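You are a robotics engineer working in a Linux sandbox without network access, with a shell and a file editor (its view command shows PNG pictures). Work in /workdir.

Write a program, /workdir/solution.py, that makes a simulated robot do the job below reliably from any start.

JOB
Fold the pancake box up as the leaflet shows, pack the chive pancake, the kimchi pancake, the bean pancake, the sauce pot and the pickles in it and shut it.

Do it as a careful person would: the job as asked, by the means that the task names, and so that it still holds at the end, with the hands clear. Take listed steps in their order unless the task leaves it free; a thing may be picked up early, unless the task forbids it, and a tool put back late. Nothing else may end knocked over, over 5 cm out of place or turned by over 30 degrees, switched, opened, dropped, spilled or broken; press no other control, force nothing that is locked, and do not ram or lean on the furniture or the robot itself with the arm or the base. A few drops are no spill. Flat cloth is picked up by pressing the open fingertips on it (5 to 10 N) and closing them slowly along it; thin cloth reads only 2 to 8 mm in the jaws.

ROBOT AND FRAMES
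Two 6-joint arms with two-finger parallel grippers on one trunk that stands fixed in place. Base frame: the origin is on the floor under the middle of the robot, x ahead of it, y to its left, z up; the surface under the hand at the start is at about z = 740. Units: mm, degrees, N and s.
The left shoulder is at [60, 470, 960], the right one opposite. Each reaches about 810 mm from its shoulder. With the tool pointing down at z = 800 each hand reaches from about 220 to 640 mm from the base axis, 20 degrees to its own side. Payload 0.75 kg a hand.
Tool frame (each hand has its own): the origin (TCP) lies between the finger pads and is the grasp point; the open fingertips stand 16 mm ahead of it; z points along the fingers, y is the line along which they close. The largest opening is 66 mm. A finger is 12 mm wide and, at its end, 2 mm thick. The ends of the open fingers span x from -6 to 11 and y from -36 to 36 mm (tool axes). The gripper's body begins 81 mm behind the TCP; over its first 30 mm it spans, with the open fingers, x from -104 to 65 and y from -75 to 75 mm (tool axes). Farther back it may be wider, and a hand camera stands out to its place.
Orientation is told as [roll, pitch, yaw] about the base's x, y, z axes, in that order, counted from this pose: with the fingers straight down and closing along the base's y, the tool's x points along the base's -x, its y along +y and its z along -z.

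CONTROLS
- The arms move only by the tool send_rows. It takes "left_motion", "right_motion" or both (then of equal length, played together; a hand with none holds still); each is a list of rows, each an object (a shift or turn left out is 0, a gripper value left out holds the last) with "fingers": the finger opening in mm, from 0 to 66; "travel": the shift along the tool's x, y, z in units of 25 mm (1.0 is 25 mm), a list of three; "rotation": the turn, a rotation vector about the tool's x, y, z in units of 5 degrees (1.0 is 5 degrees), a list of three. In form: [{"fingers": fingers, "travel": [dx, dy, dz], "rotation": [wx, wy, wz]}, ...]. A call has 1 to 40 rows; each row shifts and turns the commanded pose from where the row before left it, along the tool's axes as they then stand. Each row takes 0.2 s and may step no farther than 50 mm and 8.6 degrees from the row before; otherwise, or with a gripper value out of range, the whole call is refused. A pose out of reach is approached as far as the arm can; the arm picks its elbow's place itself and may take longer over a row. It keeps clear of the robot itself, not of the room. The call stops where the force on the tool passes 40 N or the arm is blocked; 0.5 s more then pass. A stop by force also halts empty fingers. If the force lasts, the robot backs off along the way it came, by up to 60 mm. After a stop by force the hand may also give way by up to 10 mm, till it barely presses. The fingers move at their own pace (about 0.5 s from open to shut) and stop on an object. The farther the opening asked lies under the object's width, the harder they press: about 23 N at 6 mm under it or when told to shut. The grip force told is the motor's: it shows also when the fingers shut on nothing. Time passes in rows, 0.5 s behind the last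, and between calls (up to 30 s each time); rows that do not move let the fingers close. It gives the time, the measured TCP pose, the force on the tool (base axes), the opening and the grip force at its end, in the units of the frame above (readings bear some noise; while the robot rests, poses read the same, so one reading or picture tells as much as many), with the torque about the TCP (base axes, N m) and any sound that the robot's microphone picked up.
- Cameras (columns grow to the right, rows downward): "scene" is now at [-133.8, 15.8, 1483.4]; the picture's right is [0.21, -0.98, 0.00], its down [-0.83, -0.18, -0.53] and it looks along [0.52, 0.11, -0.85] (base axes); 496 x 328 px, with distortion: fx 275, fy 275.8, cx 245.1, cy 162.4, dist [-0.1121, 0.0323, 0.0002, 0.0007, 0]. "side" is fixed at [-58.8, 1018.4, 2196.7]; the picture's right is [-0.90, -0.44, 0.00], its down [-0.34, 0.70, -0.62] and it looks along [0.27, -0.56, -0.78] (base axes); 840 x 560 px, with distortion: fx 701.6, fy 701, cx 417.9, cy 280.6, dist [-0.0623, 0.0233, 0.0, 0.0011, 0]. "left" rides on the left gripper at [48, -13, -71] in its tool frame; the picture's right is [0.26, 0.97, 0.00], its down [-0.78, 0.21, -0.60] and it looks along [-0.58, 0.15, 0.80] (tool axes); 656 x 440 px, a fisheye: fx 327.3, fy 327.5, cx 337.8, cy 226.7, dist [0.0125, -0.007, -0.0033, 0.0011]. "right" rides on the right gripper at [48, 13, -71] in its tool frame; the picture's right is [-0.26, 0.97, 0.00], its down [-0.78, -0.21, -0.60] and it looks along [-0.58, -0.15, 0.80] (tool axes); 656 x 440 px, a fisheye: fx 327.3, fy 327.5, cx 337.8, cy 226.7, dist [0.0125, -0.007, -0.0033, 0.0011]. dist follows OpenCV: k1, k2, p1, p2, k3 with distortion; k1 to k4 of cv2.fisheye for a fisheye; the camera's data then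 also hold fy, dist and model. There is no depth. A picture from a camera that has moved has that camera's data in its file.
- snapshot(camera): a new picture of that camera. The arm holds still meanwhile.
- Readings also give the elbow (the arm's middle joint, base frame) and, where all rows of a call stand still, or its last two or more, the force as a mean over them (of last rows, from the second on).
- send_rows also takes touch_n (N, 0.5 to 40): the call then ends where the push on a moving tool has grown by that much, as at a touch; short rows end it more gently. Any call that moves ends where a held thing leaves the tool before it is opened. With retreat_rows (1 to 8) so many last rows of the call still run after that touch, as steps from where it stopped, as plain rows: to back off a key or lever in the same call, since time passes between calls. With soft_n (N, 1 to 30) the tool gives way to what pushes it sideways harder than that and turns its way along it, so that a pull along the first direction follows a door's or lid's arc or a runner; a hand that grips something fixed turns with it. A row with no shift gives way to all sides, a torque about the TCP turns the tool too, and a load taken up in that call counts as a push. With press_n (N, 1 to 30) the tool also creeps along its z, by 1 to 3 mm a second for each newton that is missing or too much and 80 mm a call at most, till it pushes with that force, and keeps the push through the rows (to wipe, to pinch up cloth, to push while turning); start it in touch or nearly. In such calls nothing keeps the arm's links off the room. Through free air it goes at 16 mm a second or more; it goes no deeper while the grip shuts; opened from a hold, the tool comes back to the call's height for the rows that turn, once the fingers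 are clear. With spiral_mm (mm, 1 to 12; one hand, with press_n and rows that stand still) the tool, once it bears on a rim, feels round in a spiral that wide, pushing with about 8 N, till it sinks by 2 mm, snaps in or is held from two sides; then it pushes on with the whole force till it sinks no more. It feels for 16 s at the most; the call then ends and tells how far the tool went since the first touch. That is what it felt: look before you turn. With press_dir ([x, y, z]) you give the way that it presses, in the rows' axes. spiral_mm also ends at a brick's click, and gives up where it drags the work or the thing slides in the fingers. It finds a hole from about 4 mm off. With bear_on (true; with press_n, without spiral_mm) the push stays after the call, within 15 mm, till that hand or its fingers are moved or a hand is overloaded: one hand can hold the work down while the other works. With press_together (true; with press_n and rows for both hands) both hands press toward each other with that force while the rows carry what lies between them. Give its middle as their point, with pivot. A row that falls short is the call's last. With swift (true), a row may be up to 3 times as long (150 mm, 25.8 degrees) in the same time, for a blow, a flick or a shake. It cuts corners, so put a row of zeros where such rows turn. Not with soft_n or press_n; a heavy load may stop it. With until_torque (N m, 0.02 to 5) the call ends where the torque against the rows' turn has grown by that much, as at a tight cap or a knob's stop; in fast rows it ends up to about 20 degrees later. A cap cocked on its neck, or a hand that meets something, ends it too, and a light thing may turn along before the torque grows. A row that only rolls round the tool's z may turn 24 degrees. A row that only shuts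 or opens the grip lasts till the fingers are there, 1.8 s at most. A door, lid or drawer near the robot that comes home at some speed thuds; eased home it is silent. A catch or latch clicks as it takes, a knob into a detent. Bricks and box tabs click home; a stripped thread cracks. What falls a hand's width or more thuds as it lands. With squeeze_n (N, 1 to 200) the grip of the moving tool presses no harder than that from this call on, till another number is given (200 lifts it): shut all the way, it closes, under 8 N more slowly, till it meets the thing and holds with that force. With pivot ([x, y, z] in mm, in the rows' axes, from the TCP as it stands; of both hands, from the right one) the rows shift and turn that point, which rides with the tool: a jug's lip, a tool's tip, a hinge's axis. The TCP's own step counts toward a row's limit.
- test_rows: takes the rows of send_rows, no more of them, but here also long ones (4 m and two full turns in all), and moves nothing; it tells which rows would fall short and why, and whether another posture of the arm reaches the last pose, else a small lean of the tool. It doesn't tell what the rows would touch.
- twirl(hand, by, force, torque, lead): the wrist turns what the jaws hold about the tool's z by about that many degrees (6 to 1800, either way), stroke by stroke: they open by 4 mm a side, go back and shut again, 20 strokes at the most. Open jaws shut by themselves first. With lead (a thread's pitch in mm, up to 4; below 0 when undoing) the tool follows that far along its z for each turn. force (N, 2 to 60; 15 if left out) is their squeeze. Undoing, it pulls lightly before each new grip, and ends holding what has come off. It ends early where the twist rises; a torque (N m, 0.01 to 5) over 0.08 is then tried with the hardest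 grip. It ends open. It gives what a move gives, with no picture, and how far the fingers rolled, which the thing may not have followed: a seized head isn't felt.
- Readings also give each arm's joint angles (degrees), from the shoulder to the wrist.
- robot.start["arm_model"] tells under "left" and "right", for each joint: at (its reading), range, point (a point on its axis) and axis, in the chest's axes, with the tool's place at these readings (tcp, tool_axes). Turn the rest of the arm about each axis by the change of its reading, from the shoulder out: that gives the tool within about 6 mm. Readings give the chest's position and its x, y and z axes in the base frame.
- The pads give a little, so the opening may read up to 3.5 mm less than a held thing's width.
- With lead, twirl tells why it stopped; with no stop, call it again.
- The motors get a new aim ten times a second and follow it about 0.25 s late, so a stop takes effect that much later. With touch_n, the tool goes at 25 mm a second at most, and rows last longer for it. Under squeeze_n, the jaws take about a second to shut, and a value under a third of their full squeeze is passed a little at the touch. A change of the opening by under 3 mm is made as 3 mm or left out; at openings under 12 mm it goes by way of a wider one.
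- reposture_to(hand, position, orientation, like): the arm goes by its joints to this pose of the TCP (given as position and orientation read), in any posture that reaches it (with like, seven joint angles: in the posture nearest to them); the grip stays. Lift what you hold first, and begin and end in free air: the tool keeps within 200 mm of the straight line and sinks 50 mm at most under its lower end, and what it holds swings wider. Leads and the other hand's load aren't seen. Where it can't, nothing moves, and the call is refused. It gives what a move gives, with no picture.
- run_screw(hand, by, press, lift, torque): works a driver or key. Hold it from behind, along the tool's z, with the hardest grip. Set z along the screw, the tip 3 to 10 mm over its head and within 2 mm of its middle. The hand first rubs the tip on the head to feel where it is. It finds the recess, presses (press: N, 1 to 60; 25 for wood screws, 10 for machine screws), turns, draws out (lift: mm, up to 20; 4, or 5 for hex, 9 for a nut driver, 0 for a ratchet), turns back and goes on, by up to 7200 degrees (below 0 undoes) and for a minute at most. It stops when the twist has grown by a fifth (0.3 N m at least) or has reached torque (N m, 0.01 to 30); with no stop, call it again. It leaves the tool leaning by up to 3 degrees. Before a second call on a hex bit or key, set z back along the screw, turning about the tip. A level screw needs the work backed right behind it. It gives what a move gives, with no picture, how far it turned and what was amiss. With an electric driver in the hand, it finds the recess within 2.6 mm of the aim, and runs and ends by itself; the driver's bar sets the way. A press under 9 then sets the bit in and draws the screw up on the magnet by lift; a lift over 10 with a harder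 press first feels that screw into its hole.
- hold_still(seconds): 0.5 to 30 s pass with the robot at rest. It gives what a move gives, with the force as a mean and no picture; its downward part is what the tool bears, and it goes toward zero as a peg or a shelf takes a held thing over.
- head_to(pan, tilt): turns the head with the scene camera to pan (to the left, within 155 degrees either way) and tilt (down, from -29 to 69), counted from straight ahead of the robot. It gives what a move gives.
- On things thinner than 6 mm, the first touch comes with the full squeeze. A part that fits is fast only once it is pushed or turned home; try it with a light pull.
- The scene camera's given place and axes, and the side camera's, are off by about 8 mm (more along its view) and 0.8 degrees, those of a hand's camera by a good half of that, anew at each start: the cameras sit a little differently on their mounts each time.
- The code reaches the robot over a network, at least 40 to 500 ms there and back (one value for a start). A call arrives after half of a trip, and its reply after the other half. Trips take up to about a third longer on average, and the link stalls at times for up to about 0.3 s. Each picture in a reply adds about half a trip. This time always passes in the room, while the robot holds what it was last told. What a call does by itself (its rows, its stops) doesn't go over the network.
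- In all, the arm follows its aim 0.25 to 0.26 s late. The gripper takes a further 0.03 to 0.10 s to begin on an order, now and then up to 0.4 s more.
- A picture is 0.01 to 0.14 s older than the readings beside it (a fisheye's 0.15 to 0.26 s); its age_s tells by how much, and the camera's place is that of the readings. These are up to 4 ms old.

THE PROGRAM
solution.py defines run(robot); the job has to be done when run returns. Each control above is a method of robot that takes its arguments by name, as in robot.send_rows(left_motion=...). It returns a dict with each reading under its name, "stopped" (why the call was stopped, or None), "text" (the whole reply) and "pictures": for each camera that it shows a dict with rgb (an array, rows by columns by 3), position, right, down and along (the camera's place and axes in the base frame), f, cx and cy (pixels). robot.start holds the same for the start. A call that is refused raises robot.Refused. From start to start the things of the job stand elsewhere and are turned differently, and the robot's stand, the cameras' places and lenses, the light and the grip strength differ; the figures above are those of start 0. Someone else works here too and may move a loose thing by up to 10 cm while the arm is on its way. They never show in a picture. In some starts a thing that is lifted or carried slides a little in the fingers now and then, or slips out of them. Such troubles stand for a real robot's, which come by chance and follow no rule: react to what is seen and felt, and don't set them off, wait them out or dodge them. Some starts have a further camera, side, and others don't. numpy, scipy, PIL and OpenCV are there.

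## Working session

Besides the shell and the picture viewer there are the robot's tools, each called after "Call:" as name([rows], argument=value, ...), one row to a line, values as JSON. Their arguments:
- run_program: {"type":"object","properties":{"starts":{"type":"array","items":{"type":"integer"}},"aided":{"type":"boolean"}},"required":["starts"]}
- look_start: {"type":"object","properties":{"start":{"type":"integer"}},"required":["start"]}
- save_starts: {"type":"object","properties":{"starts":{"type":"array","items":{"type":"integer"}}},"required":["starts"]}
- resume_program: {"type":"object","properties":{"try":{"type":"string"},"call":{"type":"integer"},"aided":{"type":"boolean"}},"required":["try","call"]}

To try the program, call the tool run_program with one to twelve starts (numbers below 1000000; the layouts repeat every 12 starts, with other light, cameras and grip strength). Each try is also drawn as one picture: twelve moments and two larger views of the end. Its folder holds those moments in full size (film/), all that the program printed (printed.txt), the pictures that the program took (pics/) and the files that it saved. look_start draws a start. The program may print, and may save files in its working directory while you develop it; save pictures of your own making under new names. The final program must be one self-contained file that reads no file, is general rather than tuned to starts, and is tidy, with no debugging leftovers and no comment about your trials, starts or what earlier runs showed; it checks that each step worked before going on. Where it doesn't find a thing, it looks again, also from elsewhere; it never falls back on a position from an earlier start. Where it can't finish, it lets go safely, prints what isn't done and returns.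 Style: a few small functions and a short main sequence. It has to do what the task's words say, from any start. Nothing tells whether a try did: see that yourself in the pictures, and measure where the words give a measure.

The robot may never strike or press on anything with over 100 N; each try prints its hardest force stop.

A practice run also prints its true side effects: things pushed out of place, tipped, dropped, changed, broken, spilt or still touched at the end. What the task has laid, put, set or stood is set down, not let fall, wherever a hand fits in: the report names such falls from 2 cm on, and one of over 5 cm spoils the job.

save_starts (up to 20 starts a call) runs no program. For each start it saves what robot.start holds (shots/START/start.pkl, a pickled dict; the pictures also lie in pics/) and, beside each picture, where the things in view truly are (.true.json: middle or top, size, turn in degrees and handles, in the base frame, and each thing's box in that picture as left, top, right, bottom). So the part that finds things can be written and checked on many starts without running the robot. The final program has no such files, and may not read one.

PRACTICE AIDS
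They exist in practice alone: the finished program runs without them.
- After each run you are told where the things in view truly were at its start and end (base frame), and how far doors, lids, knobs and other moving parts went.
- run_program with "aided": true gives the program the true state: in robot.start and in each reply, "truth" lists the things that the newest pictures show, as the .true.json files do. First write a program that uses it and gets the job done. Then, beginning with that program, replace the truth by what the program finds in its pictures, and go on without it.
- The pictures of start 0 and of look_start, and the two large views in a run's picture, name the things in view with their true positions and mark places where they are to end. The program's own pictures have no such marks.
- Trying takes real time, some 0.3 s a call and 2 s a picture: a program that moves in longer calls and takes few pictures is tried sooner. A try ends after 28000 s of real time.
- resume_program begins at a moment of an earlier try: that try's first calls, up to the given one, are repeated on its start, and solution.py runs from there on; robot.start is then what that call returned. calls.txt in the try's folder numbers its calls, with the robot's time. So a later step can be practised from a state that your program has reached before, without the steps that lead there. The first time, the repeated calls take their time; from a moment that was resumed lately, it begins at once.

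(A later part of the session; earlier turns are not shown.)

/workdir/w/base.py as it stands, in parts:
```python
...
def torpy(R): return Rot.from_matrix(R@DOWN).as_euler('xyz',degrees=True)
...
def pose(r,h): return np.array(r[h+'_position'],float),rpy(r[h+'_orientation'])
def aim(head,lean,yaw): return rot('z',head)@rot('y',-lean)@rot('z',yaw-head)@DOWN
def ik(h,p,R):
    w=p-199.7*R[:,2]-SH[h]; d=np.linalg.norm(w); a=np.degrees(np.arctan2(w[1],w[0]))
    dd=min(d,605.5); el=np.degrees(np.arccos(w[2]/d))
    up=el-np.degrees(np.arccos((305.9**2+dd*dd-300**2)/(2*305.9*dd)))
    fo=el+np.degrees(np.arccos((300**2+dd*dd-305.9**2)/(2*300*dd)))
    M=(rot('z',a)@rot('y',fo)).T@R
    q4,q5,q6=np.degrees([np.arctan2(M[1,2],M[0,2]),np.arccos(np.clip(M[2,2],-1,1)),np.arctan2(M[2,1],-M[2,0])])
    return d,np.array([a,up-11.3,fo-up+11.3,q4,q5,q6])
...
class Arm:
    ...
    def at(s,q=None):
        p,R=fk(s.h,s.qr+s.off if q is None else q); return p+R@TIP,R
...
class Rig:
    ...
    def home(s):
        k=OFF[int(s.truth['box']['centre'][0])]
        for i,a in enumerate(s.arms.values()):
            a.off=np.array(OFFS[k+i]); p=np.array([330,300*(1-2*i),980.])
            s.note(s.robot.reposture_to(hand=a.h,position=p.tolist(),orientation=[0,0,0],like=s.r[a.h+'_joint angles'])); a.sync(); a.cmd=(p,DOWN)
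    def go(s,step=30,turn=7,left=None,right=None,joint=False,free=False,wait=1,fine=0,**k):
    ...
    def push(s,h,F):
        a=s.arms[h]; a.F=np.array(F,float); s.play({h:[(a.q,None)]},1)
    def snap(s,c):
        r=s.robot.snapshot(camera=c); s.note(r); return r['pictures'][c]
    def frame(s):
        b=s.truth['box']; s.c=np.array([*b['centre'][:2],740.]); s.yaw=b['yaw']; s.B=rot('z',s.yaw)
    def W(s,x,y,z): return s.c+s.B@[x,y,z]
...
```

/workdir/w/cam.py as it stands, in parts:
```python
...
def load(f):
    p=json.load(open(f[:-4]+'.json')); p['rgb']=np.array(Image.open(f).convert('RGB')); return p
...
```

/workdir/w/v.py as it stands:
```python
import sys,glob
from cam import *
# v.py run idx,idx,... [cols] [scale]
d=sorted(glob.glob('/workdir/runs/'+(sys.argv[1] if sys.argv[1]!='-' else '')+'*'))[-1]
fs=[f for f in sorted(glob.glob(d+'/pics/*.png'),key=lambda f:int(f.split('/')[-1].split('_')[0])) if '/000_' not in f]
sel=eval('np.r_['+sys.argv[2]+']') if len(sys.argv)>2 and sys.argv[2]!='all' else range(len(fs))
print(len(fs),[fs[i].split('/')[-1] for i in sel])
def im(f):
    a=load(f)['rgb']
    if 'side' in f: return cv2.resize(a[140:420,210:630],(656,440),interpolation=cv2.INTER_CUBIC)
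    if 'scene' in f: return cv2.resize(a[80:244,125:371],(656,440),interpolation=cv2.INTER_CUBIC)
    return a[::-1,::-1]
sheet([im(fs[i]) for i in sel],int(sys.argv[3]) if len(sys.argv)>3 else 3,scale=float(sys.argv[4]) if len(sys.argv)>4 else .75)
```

View /workdir/start0/pics/000_side.png

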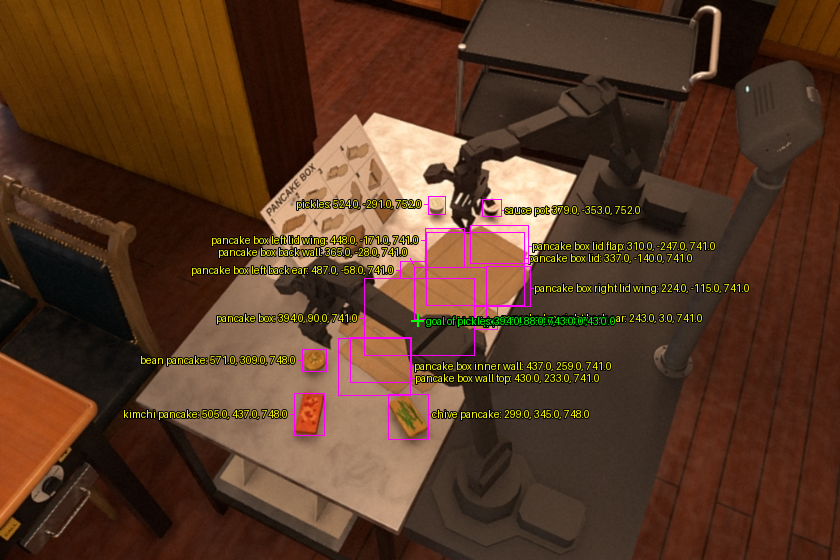

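```bash
cd /workdir; cat shots/0/pics/000_scene.true.json | head -c 6000; echo; cat runs/006_start6/printed.txt; cat w/e3.py
```

```text
{"time_s": 0.0, "things": [{"name": "pancake box", "centre": [394.0, 90.0, 741.0], "size": [203.0, 193.0, 3.0], "yaw": 166.0, "tilt": 0, "foot_top_z": [740.0, 743.0], "box": [217, 114, 297, 181]}, {"name": "chive pancake", "centre": [299.0, 345.0, 748.0], "size": [100.0, 50.0, 17.0], "yaw": -34.0, "tilt": 0, "foot_top_z": [740.0, 757.0], "box": [158, 141, 192, 170]}, {"name": "pancake box inside", "top": [394.0, 88.0, 743.0], "size": [176.0, 156.0], "yaw": 166.0}, {"name": "kimchi pancake", "centre": [505.0, 437.0, 748.0], "size": [100.0, 50.0, 17.0], "yaw": 110.0, "tilt": 0, "foot_top_z": [740.0, 757.0], "box": [156, 97, 185, 112]}, {"name": "bean pancake", "centre": [571.0, 309.0, 748.0], "size": [56.0, 56.0, 17.0], "yaw": 143.0, "tilt": 0, "foot_top_z": [740.0, 757.0], "box": [202, 90, 217, 103]}, {"name": "sauce pot", "centre": [379.0, -353.0, 752.0], "size": [51.0, 51.0, 25.0], "yaw": -25.0, "tilt": 0, "foot_top_z": [740.0, 765.0], "box": [389, 162, 407, 178]}, {"name": "pickles", "centre": [524.0, -291.0, 752.0], "size": [51.0, 51.0, 25.0], "yaw": -49.0, "tilt": 0, "foot_top_z": [740.0, 765.0], "box": [368, 123, 385, 139]}, {"name": "pancake box lid", "centre": [337.0, -140.0, 741.0], "moves": "turns", "axis": [-0.97, 0.24, 0.0], "pivot": [359.0, -51.0, 741.0], "now": 0.0, "shut_open": [90.0, 0.0], "box": [290, 139, 364, 211]}, {"name": "pancake box back wall", "centre": [365.0, -28.0, 741.0], "moves": "turns", "axis": [-0.97, 0.24, 0.0], "pivot": [371.0, -4.0, 741.0], "now": -0.0, "shut_open": [90.0, 0.0], "box": [274, 133, 311, 188]}, {"name": "pancake box right lid wing", "centre": [224.0, -115.0, 741.0], "handles": [[208.0, -122.0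, 741.0]], "moves": "turns", "axis": [0.24, 0.97, 0.0], "pivot": [243.0, -116.0, 741.0], "now": 0.0, "shut_open": [90.0, 0.0], "box": [291, 186, 345, 210]}, {"name": "pancake box right back ear", "centre": [243.0, 3.0, 741.0], "handles": [[242.0, -17.0, 741.0]], "moves": "turns", "axis": [-0.97, 0.24, 0.0], "pivot": [249.0, 30.0, 741.0], "now": 0.0, "shut_open": [90.0, 0.0], "box": [267, 181, 290, 198]}, {"name": "pancake box left lid wing", "centre": [448.0, -171.0, 741.0], "handles": [[458.0, -185.0, 741.0]], "moves": "turns", "axis": [-0.24, -0.97, 0.0], "pivot": [431.0, -163.0, 741.0], "now": 0.0, "shut_open": [90.0, 0.0], "box": [312, 136, 362, 158]}, {"name": "pancake box left back ear", "centre": [487.0, -58.0, 741.0], "handles": [[472.0, -75.0, 741.0]], "moves": "turns", "axis": [-0.97, 0.24, 0.0], "pivot": [494.0, -32.0, 741.0], "now": 0.0, "shut_open": [90.0, 0.0], "box": [297, 123, 315, 138]}, {"name": "pancake box inner wall", "centre": [437.0, 259.0, 741.0], "handles": [[441.0, 274.0, 741.0]], "moves": "turns", "axis": [0.97, -0.24, 0.0], "pivot": [431.0, 236.0, 741.0], "now": 0.0, "shut_open": [90.0, 0.0], "box": [192, 106, 232, 151]}, {"name": "pancake box lid flap", "centre": [310.0, -247.0, 741.0], "handles": [[307.0, -259.0, 741.0]], "moves": "turns", "axis": [-0.97, 0.24, 0.0], "pivot": [314.0, -228.0, 741.0], "now": 0.0, "shut_open": [90.0, 0.0], "box": [349, 161, 375, 212]}, {"name": "pancake box wall top", "centre": [430.0, 233.0, 741.0], "moves": "turns", "axis": [0.97, -0.24, 0.0], "pivot": [429.0, 230.0, 741.0], "now": -0.0, "shut_open": [90.0, 0.0], "box": [204, 110, 233, 152]}]}
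8 up l to 0,-215,80 at -0.5,-213.6,79.2 F 4,-3,3 box -2,-1,1,0,0
8 up r to -0,30,60 at -0.4,30.5,59.3 F 4,6,2 box -2,-1,1,0,0
10 hold r to 0,30,15 at -0.5,30.7,14.8 F -1,-0,3 box -2,-1,1,0,0
12 hold r to -0,30,5 at -0.8,30.4,4.9 F 0,0,2 box -2,-1,1,0,0
13 hold r to 0,30,2 at -1.0,30.5,4.5 F -1,1,6 box -2,-1,1,0,0
14 hold r to -0,30,-2 at -1.8,29.7,4.7 F 2,3,13 box -2,-1,1,0,0
15 hold r to -0,30,-6 at -2.2,29.2,4.3 F 7,7,18 box -3,-2,1,0,0
16 hold r to 0,30,-10 at -4.0,27.0,4.3 F 7,7,20 box -5,-4,1,0,0
19 down l to 0,-210,10 at 0.5,-209.0,10.6 F -1,-0,2 box -5,-5,1,0,0
20 down l to 0,-210,3 at 0.5,-209.2,3.6 F 1,0,3 box -5,-5,1,0,0
22 down l to -0,-210,1 at 1.5,-209.7,0.4 F 1,-1,3 box -5,-5,1,0,0
23 down l to -0,-210,-1 at 1.2,-209.5,0.5 F 5,-4,8 box -5,-5,1,0,0
24 in l to 0,-200,-1 at -1.8,-206.8,0.2 F 9,-10,10 box -5,-5,1,0,0 frontwall=0 walltop=-0 innerwall=-0
26 in l to 0,-195,-1 at -3.2,-203.4,0.4 F 7,-8,8 box -5,-5,1,0,0 frontwall=0 walltop=-0 innerwall=-0
27 in l to -0,-190,-1 at -3.9,-201.4,0.1 F 9,-10,10 box -5,-5,1,0,0 frontwall=-0 walltop=-0 innerwall=-0
29 in l to 0,-185,-1 at -6.4,-200.7,0.6 F 11,-14,13 box -6,-4,1,-1,0 frontwall=-0 walltop=-0 innerwall=0
30 in l to -0,-185,3 at -5.9,-200.5,-0.0 F -0,-7,3 box -6,-4,1,-1,0 frontwall=0 walltop=0 innerwall=0
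31 in l to 0,-185,8 at -5.9,-200.5,-0.0 F -1,-6,-1 box -6,-4,1,-1,0 frontwall=0 walltop=0 innerwall=0
33 in l to -0,-183,15 at -5.7,-200.7,3.2 F -2,-5,-6 box -6,-4,1,-1,0 frontwall=2 walltop=0 innerwall=0
35 in l to 0,-180,30 at 5.1,-182.3,20.7 F 0,0,-6 box -6,-4,1,-1,0 frontwall=0 walltop=1 innerwall=1
38 in l to 0,-215,30 at 2.6,-215.3,23.2 F -6,5,-4 box -6,-4,1,-1,0 frontwall=0 walltop=1 innerwall=1
42 down l to -0,-210,10 at 2.5,-209.4,9.2 F 4,-2,4 box -7,-5,1,0,0
43 down l to 0,-210,3 at 2.5,-209.4,2.6 F 4,-2,3 box -7,-5,1,0,0
44 down l to 0,-210,1 at 1.1,-209.0,1.4 F 4,-3,3 box -7,-5,1,0,0
46 down l to -0,-210,-1 at 0.8,-209.7,0.7 F 7,-4,9 box -7,-5,1,0,0
48 in l to -0,-200,-1 at -2.5,-205.0,1.0 F 6,-6,8 box -7,-5,1,0,0 frontwall=0 walltop=1 innerwall=1
49 in l to -0,-195,-1 at -4.3,-201.2,1.0 F 6,-7,8 box -7,-5,1,0,0 frontwall=0 walltop=1 innerwall=1
50 in l to 0,-190,-1 at -5.5,-199.0,1.0 F 8,-11,11 box -7,-5,1,0,0 frontwall=1 walltop=1 innerwall=1
52 in l to -0,-185,-1 at -5.7,-199.3,0.9 F 16,-19,18 box -7,-5,1,0,0 frontwall=1 walltop=1 innerwall=1
53 in l to 0,-185,3 at -5.6,-199.6,0.4 F 4,-10,2 box -7,-5,1,0,0 frontwall=1 walltop=1 innerwall=1
54 in l to 0,-185,8 at -5.5,-199.8,1.8 F -5,-4,-5 box -7,-5,1,0,0 frontwall=2 walltop=1 innerwall=1
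56 in l to -0,-183,15 at -5.2,-199.0,6.9 F -2,-6,-5 box -7,-5,1,0,0 frontwall=4 walltop=2 innerwall=1
58 in l to -0,-180,30 at -5.5,-196.6,22.4 F 1,-7,-5 box -7,-5,1,0,0 frontwall=9 walltop=6 innerwall=5
61 in l to 0,-215,30 at 1.6,-213.9,27.6 F -5,3,-5 box -7,-5,1,0,0 frontwall=0 walltop=0 innerwall=0
65 down l to 0,-210,10 at 0.8,-211.0,9.2 F 5,-3,4 box -7,-5,1,0,0
66 down l to -0,-210,3 at -2.6,-209.1,4.9 F 4,-1,6 box -7,-5,1,0,0
67 down l to -0,-210,1 at -2.1,-208.9,3.8 F 3,-1,8 box -7,-5,1,0,0
68 down l to -0,-210,-1 at -4.1,-208.1,3.8 F 3,-1,8 box -7,-5,1,0,0
70 in l to -0,-200,-1 at -3.5,-201.0,2.4 F 2,-3,6 box -7,-5,1,0,0 frontwall=0 walltop=0 innerwall=0
72 in l to -0,-195,-1 at -5.7,-200.0,1.8 F 5,-5,9 box -7,-5,1,0,0 frontwall=-0 walltop=0 innerwall=0
73 in l to -0,-190,-1 at -9.9,-200.3,1.3 F 4,-9,8 box -7,-5,1,0,0 frontwall=-0 walltop=0 innerwall=0
74 in l to 0,-185,-1 at -13.6,-199.9,0.9 F 3,-11,9 box -7,-5,1,0,0 frontwall=-0 walltop=0 innerwall=0
76 in l to 0,-185,3 at -10.8,-200.2,1.8 F -6,-4,-5 box -7,-5,1,0,0 frontwall=-0 walltop=0 innerwall=0
77 in l to -0,-185,8 at 4.3,-184.5,6.2 F -4,3,-6 box -7,-5,1,0,0 frontwall=0 walltop=-0 innerwall=0
78 in l to 0,-183,15 at 3.0,-183.1,12.2 F -5,2,-6 box -7,-5,1,0,0 frontwall=0 walltop=-0 innerwall=0
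81 in l to 0,-180,30 at 1.4,-179.8,28.3 F -4,3,-5 box -7,-5,1,0,0 frontwall=0 walltop=-0 innerwall=0
84 in l to 0,-215,30 at 2.1,-215.0,28.3 F -5,3,-6 box -7,-5,1,0,0 frontwall=0 walltop=-0 innerwall=0
def main(g):
    g.frame(); g.home(); W=g.W; Y=g.yaw; g.c+=[-1.6,-.7,0]
    RR=aim(45,10,45); N=('frontwall','walltop','innerwall')
    g.go(left=[(W(0,-215,80),aim(Y+90,20,0),0)],right=[(W(0,30,60),RR,0)],joint=True,free=True); g.say('up','left'); g.say('up','right')
    for z in (15,5,2,-2,-6,-10):
        g.go(right=[(W(0,30,z),RR,0)],step=10,free=z>10); g.say('hold','right')
    for lean in (20,40,50):
        RL=aim(Y+90,lean,0)
        g.go(left=[(W(0,-210,60),RL,0)],free=True)
        for z in (10,3,1,-1):
            g.go(left=[(W(0,-210,z),RL,0)],step=10,free=z>5); g.say('down','left')
        for y,z in ((-200,-1),(-195,-1),(-190,-1),(-185,-1),(-185,3),(-185,8),(-183,15),(-180,30),(-215,30)):
            g.go(left=[(W(0,y,z),RL,0)],step=3); g.say('in','left',*N)
        g.snap('right')
```

```bash
cd /workdir; ls runs/00[2-4]*/pics | head -60; ls w/*.png; cat runs/010_start0/printed.txt | head -30
```

```text
runs/002_start0/pics:
000_left.json
000_left.png
000_right.json
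000_right.png
000_scene.json
000_scene.png
000_side.json
000_side.png
002_right.json
002_right.png
004_right.json
004_right.png
007_right.json
007_right.png
009_right.json
009_right.png
011_right.json
011_right.png
014_right.json
014_right.png
016_right.json
016_right.png
018_right.json
018_right.png
021_right.json
021_right.png
023_right.json
023_right.png
026_right.json
026_right.png
028_right.json
028_right.png
030_right.json
030_right.png
033_right.json
033_right.png
037_left.json
037_left.png
038_scene.json
038_scene.png

runs/003_start0/pics:
000_left.json
000_left.png
000_right.json
000_right.png
000_scene.json
000_scene.png
000_side.json
000_side.png
005_left.json
005_left.png
007_left.json
007_left.png
010_left.json
010_left.png
012_left.json
012_left.png
014_left.json
w/a.png
w/all.png
w/b.png
15 hold l to 0,190,5 at 0.6,190.9,6.6 F 3,-4,20 box 2,2,2,0,0
20 L12 down r to 0,342,7 at 1.2,342.4,7.7 F 0,-0,6 box 2,2,2,0,0
21 slid r to 0,336,7 at -1.2,336.0,8.3 F 6,17,9 box 2,2,2,0,0 lidflap=-0
23  th10 r to -0,335,14 at -0.5,335.9,9.6 F -0,6,-7 box 2,2,2,0,0 lidflap=2
25  th20 r to -0,334,21 at 2.5,326.8,19.3 F 1,0,-6 box 2,2,2,0,0 lidflap=1
27  th30 r to 0,331,27 at 2.4,326.4,24.9 F -1,0,-5 box 2,2,2,0,0 lidflap=1
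29  th45 r to 0,325,36 at 3.1,322.1,32.3 F 0,-0,-5 box 2,2,2,0,0 lidflap=1
32   rel r to 0,353,37 at 1.5,354.9,33.0 F -3,-5,-4 box 2,2,2,0,0 lidflap=1
39  th60 r to 0,345,26 at 0.9,345.2,24.7 F -0,1,-4 box 2,2,2,0,0 lidflap=1
42   rel r to -0,385,60 at 2.9,385.7,58.2 F -3,-3,-5 box 2,2,2,0,0 lidflap=1
49  th90 r to 0,330,32 at 0.5,330.2,29.7 F -0,1,-3 box 2,2,2,0,0 lidflap=1
52   rel r to -0,385,60 at 2.4,385.4,58.1 F -3,-3,-5 box 2,2,2,0,0 lidflap=1
59  th120 r to -0,315,28 at -0.6,313.6,29.4 F 2,3,4 box 2,2,2,0,0 lidflap=1
62   rel r to -0,385,60 at 2.1,385.4,57.8 F -3,-2,-5 box 2,2,2,0,0 lidflap=1
71  th150 r to 0,303,18 at -0.1,302.4,19.2 F 2,3,4 box 2,2,2,0,0 lidflap=1
75   rel r to -0,385,60 at 2.8,384.9,57.6 F -3,-3,-5 box 2,2,2,0,0 lidflap=1
84  th175 r to 0,298,6 at -0.3,296.1,7.4 F 2,2,4 box 2,2,2,0,0 lidflap=1
88   rel r to -0,385,60 at 3.0,384.5,57.3 F -3,-2,-6 box 2,2,2,0,0 lidflap=1
110 wait r to -0,385,60 at 3.0,384.5,57.3 F -3,-2,-5 box 2,2,2,0,0 lidflap=1
```

```bash
cd /workdir/w; python3 v.py 002 all 4 0.55
```

```text
16 ['002_right.png', '004_right.png', '007_right.png', '009_right.png', '011_right.png', '014_right.png', '016_right.png', '018_right.png', '021_right.png', '023_right.png', '026_right.png', '028_right.png', '030_right.png', '033_right.png', '037_left.png', '038_scene.png']
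```

View /workdir/w/a.png

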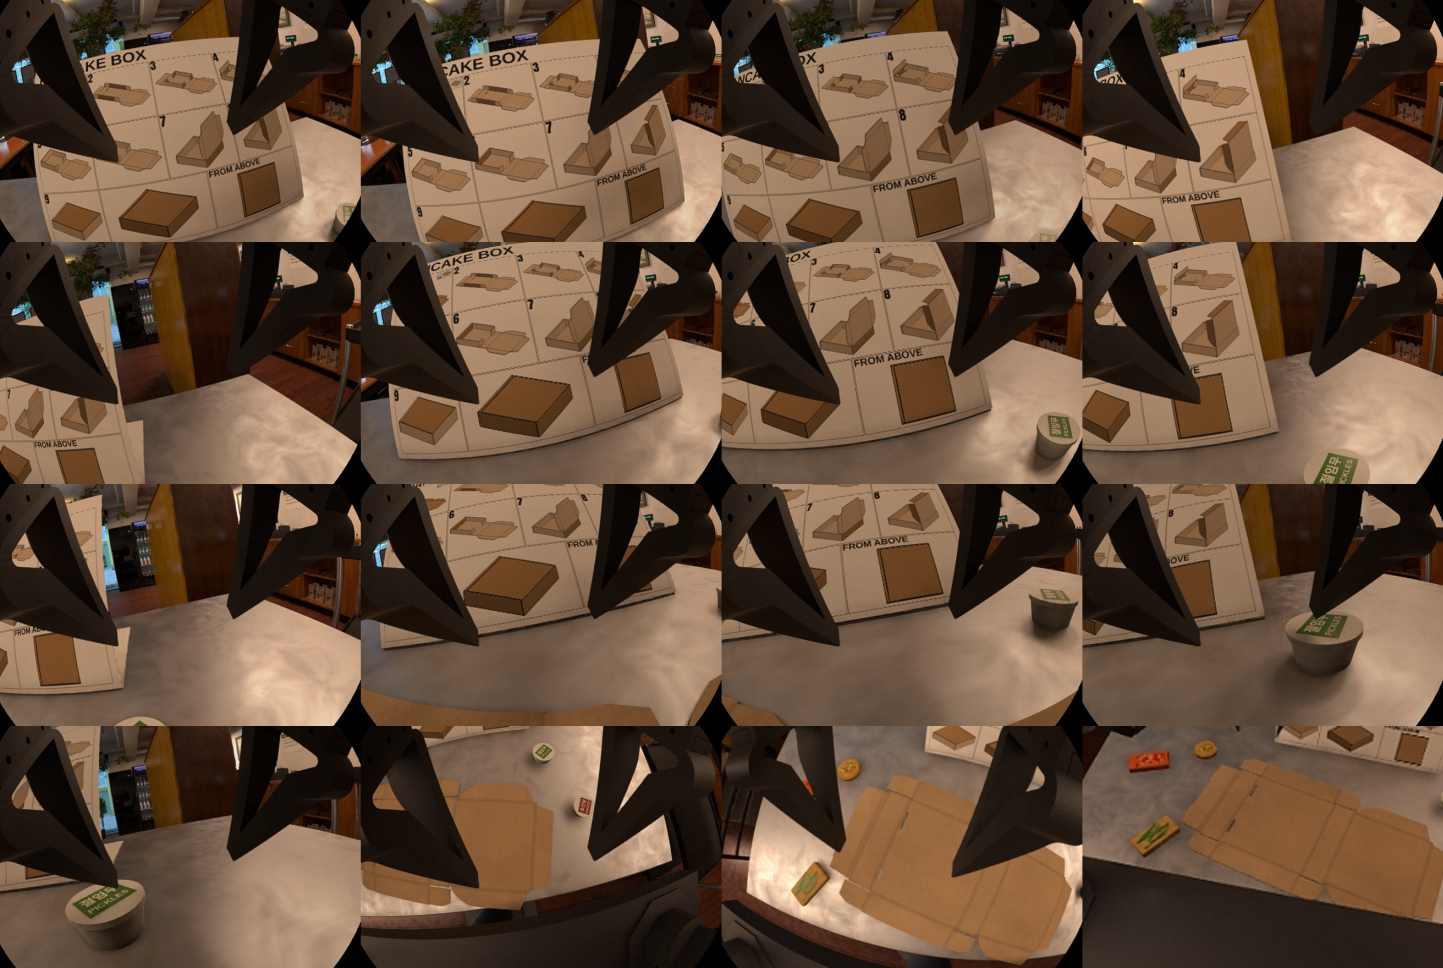

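```bash
cd /workdir/w; cat > e7.py <<'E'
def main(g):
    g.frame(); g.home(); W=g.W; Y=g.yaw; g.c+=[3.3,-.6,0]; B=g.B
    RL=aim(-40,25,-40); N=('Rside','Rbackear')
    def fing(x,z,L,o=66):
        R=aim(Y+180,L,Y-90); return (W(x,70,z)+R[:,1]*o/2*np.sign(R[:,1]@B@[-1,0,0]),R,o)
    def say(tag):
        t,R=g.R.at(); p=(t-R[:,1]*g.R.opening/2*np.sign(R[:,1]@B@[-1,0,0])-g.c)@B
        print(tag,p,g.R.force@B,(g.truth['box']['centre']-g.c)@B,[g.truth[n]['now'] for n in N if n in g.fresh],g.truth['Rbackear']['centre'][2])
    g.go(left=[(W(-30,-70,60),RL,66)],right=[fing(155,60,10)],joint=True,free=True)
    g.go(left=[(W(-30,-70,15),RL)],step=10,free=True); g.go(left=[(W(-30,-70,5),RL)],step=5); g.push('left',[0,0,-15]); g.say('hold','left')
    g.snap('left'); g.snap('right')
    for L in (0,10,20):
      for F in (1.5,3,5):
        g.go(right=[fing(155,20,L),fing(155,8,L)],step=10,free=True)
        g.R.F=B@[0,0,-3]; g.go(right=[fing(155,0,L)],step=3); say(f'L{L} F{F} down')
        g.R.F=B@[-F,0,-3]; g.go(right=[fing(150,0,L)],step=3)
        g.R.F=B@[-F,0,0]; g.go(right=[fing(150,-3,L),fing(150,2,L)],step=1); say('   2')
        g.go(right=[fing(150,6,L)],step=1); say('   6')
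        g.go(right=[fing(149,10,L)],step=2); say('  10')
        g.R.F[:]=0; g.go(right=[fing(160,10,L)],step=5,wait=3); say('  rel')
E
cat base.py e7.py > ../solution.py
```

```text
(no output)
```

Call:
run_program(starts=[0], aided=true)

```text
start 0: the program ran to its end; ended at 138 s after 71 calls; force stops 0; side effects: jeon box is still touched; jeon box front is still touched; picture: runs/011_start0/film.png
truly, at the start (base frame, mm): pancake box middle [394.0, 90.0, 741.0], turned 166.0 degrees; chive pancake middle [299.0, 345.0, 748.0], turned -34.0 degrees; pancake box inside top [394.0, 88.0, 743.0], turned 166.0 degrees; kimchi pancake middle [505.0, 437.0, 748.0], turned 110.0 degrees; bean pancake middle [571.0, 309.0, 748.0], turned 143.0 degrees; sauce pot middle [379.0, -353.0, 752.0], turned -25.0 degrees; pickles middle [524.0, -291.0, 752.0], turned -49.0 degrees; pancake box lid middle [337.0, -140.0, 741.0], turned to 0.0 degrees (shut 90.0, open 0.0); pancake box back wall middle [365.0, -28.0, 741.0], turned to -0.0 degrees (shut 90.0, open 0.0); pancake box right lid wing middle [224.0, -115.0, 741.0], turned to 0.0 degrees (shut 90.0, open 0.0); pancake box right back ear middle [243.0, 3.0, 741.0], turned to 0.0 degrees (shut 90.0, open 0.0); pancake box left lid wing middle [448.0, -171.0, 741.0], turned to 0.0 degrees (shut 90.0, open 0.0); pancake box left back ear middle [487.0, -58.0, 741.0], turned to 0.0 degrees (shut 90.0, open 0.0); pancake box inner wall middle [437.0, 259.0, 741.0], turned to 0.0 degrees (shut 90.0, open 0.0); pancake box lid flap middle [310.0, -247.0, 741.0], turned to 0.0 degrees (shut 90.0, open 0.0); pancake box wall top middle [430.0, 233.0, 741.0], turned to -0.0 degrees (shut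 90.0, open 0.0)
truly, at the end (base frame, mm): pancake box middle [395.0, 89.0, 741.0], turned 166.0 degrees; chive pancake middle [299.0, 345.0, 748.0], turned -34.0 degrees; pancake box inside top [394.0, 87.0, 743.0], turned 166.0 degrees; kimchi pancake middle [505.0, 437.0, 748.0], turned 110.0 degrees; bean pancake middle [571.0, 309.0, 748.0], turned 143.0 degrees; sauce pot middle [379.0, -353.0, 752.0], turned -25.0 degrees; pickles middle [524.0, -291.0, 752.0], turned -49.0 degrees; pancake box front wall middle [424.0, 206.0, 741.0], turned to -0.0 degrees (shut 90.0, open 0.0); pancake box wall top middle [431.0, 233.0, 741.0], turned to 0.0 degrees (shut 90.0, open 0.0); pancake box right back ear middle [244.0, 3.0, 742.0], turned to 0.0 degrees (shut 90.0, open 0.0); pancake box right side middle [273.0, 120.0, 741.0], turned to 0.0 degrees (shut 90.0, open 0.0); pancake box inner wall middle [438.0, 259.0, 742.0], turned to -0.0 degrees (shut 90.0, open 0.0); pancake box left front ear middle [546.0, 177.0, 741.0], turned to 0.0 degrees (shut 90.0, open 0.0); pancake box left side middle [517.0, 58.0, 741.0], turned to 0.0 degrees (shut 90.0, open 0.0); pancake box back wall middle [365.0, -28.0, 741.0], turned to 0.0 degrees (shut 90.0, open 0.0); pancake box right front ear middle [303.0, 238.0, 742.0], turned to 0.0 degrees (shut 90.0, open 0.0)
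truly, parts that move: pancake box lid turns from 90 (shut) to 0 (open) degrees: 0 at the start, 0 to 0 on the way, 0 at the end; pancake box back wall turns from 90 (shut) to 0 (open) degrees: -0 at the start, -0 to -0 on the way, 0 at the end; pancake box right lid wing turns from 90 (shut) to 0 (open) degrees: 0 at the start, 0 to 0 on the way, 0 at the end; pancake box right back ear turns from 90 (shut) to 0 (open) degrees: 0 at the start, 0 to 0 on the way, 0 at the end; pancake box left lid wing turns from 90 (shut) to 0 (open) degrees: 0 at the start, 0 to 0 on the way, 0 at the end; pancake box left back ear turns from 90 (shut) to 0 (open) degrees: 0 at the start, 0 to 0 on the way, 0 at the end; pancake box inner wall turns from 90 (shut) to 0 (open) degrees: 0 at the start, 0 to 0 on the way, -0 at the end; pancake box lid flap turns from 90 (shut) to 0 (open) degrees: 0 at the start, 0 to 0 on the way, 0 at the end
, 0.0] 742.0
   6 [136.9  69.2   4. ] [ -0.3 -10.   -1.7] [2.1 0.9 1. ] [-0.0, 0.0] 742.0
  10 [129.7  71.6   4. ] [ -1.8 -11.3  -4.5] [2.1 0.9 1. ] [-0.0, 0.0] 742.0
  rel [154.3  73.2   4. ] [ -2.2 -13.1  -0.9] [2.1 0.9 1. ] [-0.0, 0.0] 742.0
L10 F1.5 down [154.9  75.3   4.3] [-1.1 -6.7 -2. ] [2.1 0.9 1. ] [-0.0, 0.0] 742.0
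   2 [140.1  72.8  10.6] [-0.6 -9.5 -4.1] [2.1 0.9 1. ] [-0.0, 0.0] 742.0
   6 [141.   72.1  15.5] [-0.8 -9.8 -4.7] [2.1 0.9 1. ] [-0.0, 0.0] 742.0
  10 [140.9  74.1  17.5] [ 0.4 -3.1 -5. ] [2.1 0.9 1. ] [-0.0, 0.0] 742.0
  rel [158.2  74.2  18.5] [ -0.2 -10.2  -3.3] [2.1 0.9 1. ] [-0.0, 0.0] 742.0
L10 F3 down [153.6  71.6  14. ] [0.1 3.2 2.1] [2.1 0.9 1. ] [-0.0, 0.0] 742.0
   2 [134.8  70.9  18. ] [-0.7  1.5 -2.5] [2.1 0.9 1. ] [-0.0, 0.0] 742.0
   6 [134.9  72.8  18. ] [-0.1  0.9 -2.2] [2.1 0.9 1. ] [0.0, 0.0] 742.0
  10 [134.8  71.9  20.9] [-0.1 -9.9 -3.1] [2.1 0.9 1. ] [0.0, 0.0] 742.0
  rel [157.9  74.3  18. ] [  0.3 -13.3  -4.1] [2.1 0.9 1. ] [0.0, 0.0] 742.0
L10 F5 down [154.4  72.4  13.5] [-0.6  4.6  3.7] [2.1 0.9 1. ] [0.0, 0.0] 742.0
   2 [125.5  73.7  16.7] [-0.9 -0.8 -2.9] [2.1 0.9 1. ] [0.0, 0.0] 742.0
   6 [125.5  74.7  17.2] [ 0.2 -4.  -3.3] [2.1 0.9 1. ] [0.0, 0.0] 742.0
  10 [125.3  75.   19.7] [ 0.6 -1.3 -4.8] [2.1 0.9 1. ] [0.0, 0.0] 742.0
  rel [157.9  74.4  19.4] [-1.  -8.3 -3. ] [2.1 0.9 1. ] [0.0, 0.0] 742.0
L20 F1.5 down [154.6  72.6  26.2] [ 0.  -9.3 -1.7] [2.1 0.9 1. ] [0.0, 0.0] 742.0
   2 [140.   71.9  35.1] [ 0.4 -8.1 -4.1] [2.1 0.9 1. ] [0.0, 0.0] 742.0
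   6 [139.8  71.6  39. ] [ 0.  -9.2 -4.3] [2.1 0.9 1. ] [0.0, 0.0] 742.0
  10 [139.6  72.8  42. ] [ 0.2 -4.7 -4.8] [2.1 0.9 1. ] [0.0, 0.0] 742.0
  rel [158.1  72.   43.8] [ 0.2 -0.5 -4.4] [2.1 0.9 1. ] [0.0, 0.0] 742.0
L20 F3 down [154.1  69.7  35.5] [0.5 2.7 1.8] [2.1 0.9 1. ] [0.0, 0.0] 742.0
   2 [133.4  70.7  37.9] [ -0.6 -10.7  -2.4] [2.1 0.9 1. ] [0.0, 0.0] 742.0
   6 [133.2  71.6  39.9] [  0.6 -10.3  -3. ] [2.1 0.9 1. ] [0.0, 0.0] 742.0
  10 [133.1  71.5  43.8] [-0.2 -9.7 -5.1] [2.1 0.9 1. ] [0.0, 0.0] 742.0
  rel [157.2  71.6  43.8] [-0.  -4.  -3.1] [2.1 0.9 1. ] [0.0, 0.0] 742.0
L20 F5 down [153.7  68.5  37. ] [ 0.3 -1.8  3.1] [2.1 0.9 1. ] [0.0, 0.0] 742.0
   2 [124.8  73.5  37.9] [-0.4 -2.6 -3.1] [2.1 0.9 1. ] [0.0, 0.0] 742.0
   6 [124.6  75.4  38. ] [-0.7 -3.  -5. ] [2.1 0.9 1. ] [0.0, 0.0] 742.0
  10 [124.5  74.6  43.4] [ 0.1 -5.2 -3.5] [2.1 0.9 1. ] [0.0, 0.0] 742.0
  rel [157.   72.2  42.6] [-1.  -0.1 -3.6] [2.1 0.9 1. ] [0.0, 0.0] 742.0
```

```bash
cd /workdir; head -30 runs/011_start0/printed.txt | cut -c1-150; grep -c REACH runs/011_start0/printed.txt
```

```text
15 hold l to -30,-70,5 at -28.3,-70.9,5.3 F 2,-1,20 box 2,1,1,0,0
L0 F1.5 down [156.6  69.2   3. ] [ 1.2  5.9 13. ] [2.1 0.9 1. ] [0.0, 0.0] 742.0
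   2 [154.3  66.9   3.4] [ 1.5 -3.1  2.3] [2.1 0.9 1. ] [-0.0, 0.0] 742.0
   6 [146.3  69.1   3.4] [-0.1 -4.7 -1.8] [2.1 0.9 1. ] [-0.0, 0.0] 742.0
  10 [143.7  71.2   3.5] [-0.5 -4.1 -4. ] [2.1 0.9 1. ] [-0.0, 0.0] 742.0
  rel [157.1  72.6   3.6] [ -2.  -13.1  -0.9] [2.1 0.9 1. ] [-0.0, 0.0] 742.0
L0 F3 down [154.5  69.    3.5] [ 0.7  4.7 10.3] [2.1 0.9 1. ] [0.0, 0.0] 742.0
   2 [141.6  69.3   3.2] [ 0.9  4.9 -0.4] [2.1 0.9 1. ] [-0.0, 0.0] 742.0
   6 [138.9  70.9   3.7] [ 0.1 -1.6 -2.6] [2.1 0.9 1. ] [-0.0, 0.0] 742.0
  10 [138.2  72.9   3.8] [-0.5  1.  -1.7] [2.1 0.9 1. ] [-0.0, 0.0] 742.0
  rel [151.1  73.4   3.5] [ -4.  -12.8   0.1] [2.1 0.9 1. ] [-0.0, 0.0] 742.0
L0 F5 down [156.3  70.    3.7] [ 2.8 14.  12.4] [2.1 0.9 1. ] [0.0, 0.0] 742.0
   2 [149.9  68.2   3.2] [ 3.2 -3.6  2.2] [2.1 0.9 1. ] [-0.0, 0.0] 742.0
   6 [136.9  69.2   4. ] [ -0.3 -10.   -1.7] [2.1 0.9 1. ] [-0.0, 0.0] 742.0
  10 [129.7  71.6   4. ] [ -1.8 -11.3  -4.5] [2.1 0.9 1. ] [-0.0, 0.0] 742.0
  rel [154.3  73.2   4. ] [ -2.2 -13.1  -0.9] [2.1 0.9 1. ] [-0.0, 0.0] 742.0
L10 F1.5 down [154.9  75.3   4.3] [-1.1 -6.7 -2. ] [2.1 0.9 1. ] [-0.0, 0.0] 742.0
   2 [140.1  72.8  10.6] [-0.6 -9.5 -4.1] [2.1 0.9 1. ] [-0.0, 0.0] 742.0
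   6 [141.   72.1  15.5] [-0.8 -9.8 -4.7] [2.1 0.9 1. ] [-0.0, 0.0] 742.0
  10 [140.9  74.1  17.5] [ 0.4 -3.1 -5. ] [2.1 0.9 1. ] [-0.0, 0.0] 742.0
  rel [158.2  74.2  18.5] [ -0.2 -10.2  -3.3] [2.1 0.9 1. ] [-0.0, 0.0] 742.0
L10 F3 down [153.6  71.6  14. ] [0.1 3.2 2.1] [2.1 0.9 1. ] [-0.0, 0.0] 742.0
   2 [134.8  70.9  18. ] [-0.7  1.5 -2.5] [2.1 0.9 1. ] [-0.0, 0.0] 742.0
   6 [134.9  72.8  18. ] [-0.1  0.9 -2.2] [2.1 0.9 1. ] [0.0, 0.0] 742.0
  10 [134.8  71.9  20.9] [-0.1 -9.9 -3.1] [2.1 0.9 1. ] [0.0, 0.0] 742.0
  rel [157.9  74.3  18. ] [  0.3 -13.3  -4.1] [2.1 0.9 1. ] [0.0, 0.0] 742.0
L10 F5 down [154.4  72.4  13.5] [-0.6  4.6  3.7] [2.1 0.9 1. ] [0.0, 0.0] 742.0
   2 [125.5  73.7  16.7] [-0.9 -0.8 -2.9] [2.1 0.9 1. ] [0.0, 0.0] 742.0
   6 [125.5  74.7  17.2] [ 0.2 -4.  -3.3] [2.1 0.9 1. ] [0.0, 0.0] 742.0
  10 [125.3  75.   19.7] [ 0.6 -1.3 -4.8] [2.1 0.9 1. ] [0.0, 0.0] 742.0
0
```

```bash
cd /workdir/w; python3 -c "
from base import *
L=pickle.load(open('../runs/011_start0/log.pkl','rb'))
for i,r in enumerate(L):
    if i<8 or i%2: continue
    p,R=pose(r,'right'); c=r['cmd']['right']
    print(i,p,np.array(r['right_orientation']),c[0],torpy(c[1]),round(ik('right',p,R)[0]),round(ik('right',*c)[0]),np.array(r['right_joint angles'])[[0,1,3,4,5,6]])
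print(L[40]['text'])
"
```

```text
8 [259.2  61.1 820.7] [-12.6  -1.3  76.1] [262.7  65.4 829.5] [-12.8  -2.5  76.1] 562 564 [ 73.8  51.5  54.9 -13.2  72.3   1.7]
10 [264.4  60.6 765.5] [-2.7 -1.1 75.8] [265.8  62.6 770.1] [-2.5 -1.8 75.7] 564 564 [69.9 57.  54.1 -2.8 67.5 -5. ]
12 [263.5  59.3 758.5] [-2.6 -1.  75.6] [276.7  58.1 759.3] [-2.8 -1.4 75.4] 563 565 [69.8 57.5 54.7 -2.7 66.7 -4.7]
14 [273.1  56.9 758.6] [-2.7 -0.7 75.5] [278.2  61.9 777.6] [-3.  -2.6 75.3] 565 565 [68.9 58.  53.6 -2.8 67.5 -5.5]
16 [261.3  56.1 758.6] [-2.5 -0.2 75.4] [259.8  64.  777.3] [-2.4 -2.1 75.5] 562 562 [69.9 57.2 55.2 -2.7 67.2 -4.4]
18 [264.3  59.  758.6] [-2.5 -0.8 75.3] [265.6  60.9 758.2] [-2.4 -1.4 75.7] 563 563 [69.7 57.6 54.4 -2.7 67.  -4.5]
20 [277.8  55.5 759. ] [-3.2 -0.8 75.3] [284.3  59.5 773.7] [-3.4 -2.5 75. ] 565 565 [68.6 57.9 53.8 -3.3 67.2 -5.5]
22 [279.9  51.2 759.3] [-3.1  0.1 75. ] [285.4  59.3 782. ] [-3.4 -2.6 75. ] 565 565 [68.2 57.9 53.7 -3.3 68.2 -5.6]
24 [263.7  59.2 762.9] [-2.5 -1.1 75.8] [266.4  63.  770.8] [-2.5 -2.  75.6] 562 564 [69.8 56.8 55.  -2.5 66.8 -5.1]
26 [265.5  59.1 758.7] [-2.7 -0.7 77.3] [291.   52.8 760.1] [-3.8 -1.5 74.6] 564 565 [69.7 57.7 54.1 -2.8 67.1 -6.5]
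28 [281.3  54.4 759.3] [-3.3 -1.  75.4] [292.6  56.5 778.1] [-4.  -2.6 74.5] 564 565 [68.2 57.8 53.8 -3.5 67.1 -5.8]
30 [263.7  54.9 758.6] [-2.7 -0.3 75.3] [259.7  64.  777.2] [-2.5 -2.1 75.6] 561 562 [69.7 57.  55.5 -2.9 67.  -4.5]
32 [259.9  55.2 766.2] [-12.3   0.   75.9] [260.3  61.3 763.2] [-12.4  -1.6  76. ] 559 559 [ 73.5  56.2  56.6 -13.3  67.3   2.7]
34 [274.1  54.6 772.8] [-13.   -0.6  75.7] [275.   61.9 778.9] [-13.1  -2.6  75.7] 560 561 [ 72.3  55.8  56.1 -14.1  67.4   2. ]
36 [274.3  53.  779.4] [-13.1  -0.3  75.7] [276.   62.2 787.7] [-13.   -2.8  75.6] 560 561 [ 72.4  55.1  56.1 -14.1  68.4   1.8]
38 [261.7  60.2 783. ] [-12.5  -1.3  76.2] [263.5  64.  777.3] [-12.5  -2.4  75.8] 559 560 [ 73.5  54.6  56.3 -13.5  67.8   2.4]
40 [278.5  53.4 776.4] [-13.1  -1.   75.3] [279.7  58.2 766. ] [-13.3  -2.   75.5] 559 561 [ 71.9  55.3  56.5 -14.2  67.1   2.1]
42 [279.4  52.7 780.2] [-13.4  -0.5  75.2] [281.2  60.8 784.9] [-13.5  -2.8  75.4] 561 561 [ 71.9  55.3  55.6 -14.4  68.5   1.9]
44 [257.   57.4 780.2] [-12.8  -0.3  76. ] [256.6  65.  784.9] [-12.6  -2.4  75.9] 559 559 [ 74.   54.8  56.6 -13.7  68.5   3.1]
46 [261.   57.6 775.6] [-12.7  -1.   75.9] [262.3  61.7 762.6] [-12.4  -1.7  75.8] 558 560 [ 73.6  55.   57.1 -13.7  67.    3.1]
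48 [288.4  49.6 779.5] [-14.1  -0.8  75.1] [289.2  57.6 781.5] [-14.1  -2.8  75. ] 560 561 [ 71.2  55.1  56.3 -15.2  67.6   1.9]
50 [288.1  48.4 782.7] [-14.2  -0.2  75. ] [290.2  57.7 790.1] [-14.   -2.9  74.9] 561 561 [ 71.2  55.   55.9 -15.2  68.6   1.6]
52 [255.9  60.1 794. ] [-22.4  -0.9  76.2] [256.6  65.5 780.3] [-22.5  -2.5  76.5] 559 559 [ 77.5  54.4  56.6 -23.9  70.3   9.9]
54 [259.8  59.  792.8] [-22.8  -1.   76.7] [267.7  59.1 766.9] [-22.6  -1.7  76.3] 558 558 [ 77.2  54.3  57.1 -24.4  69.6   9.4]
56 [270.   57.1 807.2] [-23.4  -1.2  76. ] [269.2  61.3 787.4] [-22.9  -2.5  76. ] 559 558 [ 76.3  53.3  56.3 -24.8  71.1   8.9]
58 [252.5  61.5 811.6] [-23.2  -1.   76.1] [251.5  66.8 790.7] [-22.3  -2.8  76. ] 560 559 [ 78.1  53.   55.9 -24.4  72.5   9.9]
60 [257.1  62.6 804.1] [-22.7  -2.2  76.1] [257.   62.5 765.9] [-22.2  -1.9  76.1] 558 558 [ 77.5  53.3  56.9 -24.2  70.1  10.2]
62 [276.3  56.7 806.6] [-23.8  -1.5  75.8] [275.3  59.3 784.4] [-23.4  -2.4  75.8] 560 558 [ 75.8  53.5  56.2 -25.3  70.7   8.8]
64 [276.3  55.5 812.1] [-23.9  -1.3  75.8] [276.   58.9 792.2] [-23.3  -2.4  75.6] 559 558 [ 75.8  52.9  56.2 -25.3  71.4   8.6]
66 [258.2  65.4 815. ] [-22.8  -2.5  76.5] [258.   64.4 778.4] [-22.4  -2.4  76.2] 560 558 [ 77.5  52.7  55.9 -24.2  71.    9.4]
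68 [282.8  54.3 805. ] [-23.9  -1.8  75.5] [281.4  54.5 767.1] [-23.5  -1.6  75.7] 558 558 [ 75.1  53.3  57.  -25.5  69.8   9. ]
70 [283.6  50.4 807. ] [-24.4  -0.6  75.4] [283.   56.2 789.1] [-23.9  -2.3  75.3] 559 558 [ 75.1  53.4  56.5 -25.8  71.4   8.5]
72 [253.8  61.4 811.3] [-22.9  -1.2  76. ] [251.4  66.6 791. ] [-22.3  -2.8  75.9] 560 559 [ 77.9  53.   56.1 -24.2  72.2   9.8]
t: 75.6
left_position: [440.2, 148.3, 762.6]
left_orientation: [-0.2, -26.0, -39.4]
left_force: [-2.6, 2.5, 23.0]
left_moment: [-0.12, 0.31, -0.01]
left_opening: 65.9
left_grip_force: 0.0
left_joint angles: [40.3, 34.5, 0.0, 105.9, -0.8, 13.6, 1.6]
left_elbow: [227.0, 328.2, 1172.9]
right_position: [278.5, 53.4, 776.4]
right_orientation: [-13.1, -1.0, 75.3]
right_force: [-1.7, -5.3, 1.3]
right_moment: [-0.14, 0.07, -0.05]
right_opening: 65.9
right_grip_force: 0.0
right_joint angles: [71.9, 55.3, 0.0, 56.5, -14.2, 67.1, 2.1]
right_elbow: [146.8, -203.0, 1081.9]
right joints allow a turn about the tool's z of: [170.0, -170.0]
chest position: [-0.4, -0.1, 960.0]
chest axes: [[1.0, 0.0, 0.0003], [0.0, 1.0, 0.0001], [-0.0003, -0.0001, 1.0]]
head pan, tilt: [12.2, 57.7]
```

```bash
cd /workdir/w
cat > e7.py <<'E'
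def main(g):
    g.frame(); g.home(); W=g.W; Y=g.yaw; g.c+=[-.6,.3,0]; B=g.B
    RH=aim(40,25,40); N=('Lside','Lbackear'); A=g.L
    def fing(x,z,L,o=66):
        R=aim(Y,L,Y-90); return (W(-x,70,z)+R[:,1]*o/2*np.sign(R[:,1]@B@[1,0,0]),R,o)
    def say(tag):
        t,R=A.at(); p=(t-R[:,1]*A.opening/2*np.sign(R[:,1]@B@[1,0,0])-g.c)@B
        print(tag,p,A.force@B,[g.truth[n]['now'] for n in N if n in g.fresh])
    g.go(right=[(W(30,-50,60),RH,66)],left=[fing(155,60,10)],joint=True,free=True)
    g.go(right=[(W(30,-50,15),RH)],step=10,free=True); g.go(right=[(W(30,-50,5),RH)],step=5); g.push('right',[0,0,-15]); g.say('hold','right')
    g.snap('left'); g.snap('right')
    for L in (6,12,20):
      for F in (1.5,3,5):
        g.go(left=[fing(155,20,L),fing(155,8,L)],step=10,free=True)
        A.F=B@[0,0,-3]; g.go(left=[fing(155,0,L)],step=3); say(f'L{L} F{F} down')
        A.F=B@[F,0,-3]; g.go(left=[fing(150,0,L)],step=3)
        A.F=B@[F,0,0]; g.go(left=[fing(150,-3,L),fing(150,2,L)],step=1); say('   2')
        g.go(left=[fing(150,6,L)],step=1); say('   6')
        g.go(left=[fing(149,10,L)],step=2); say('  10')
        A.F[:]=0; g.go(left=[fing(160,10,L)],step=5,wait=3); say('  rel')
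E
cat base.py e7.py > ../solution.py
```

```text
(no output)
```

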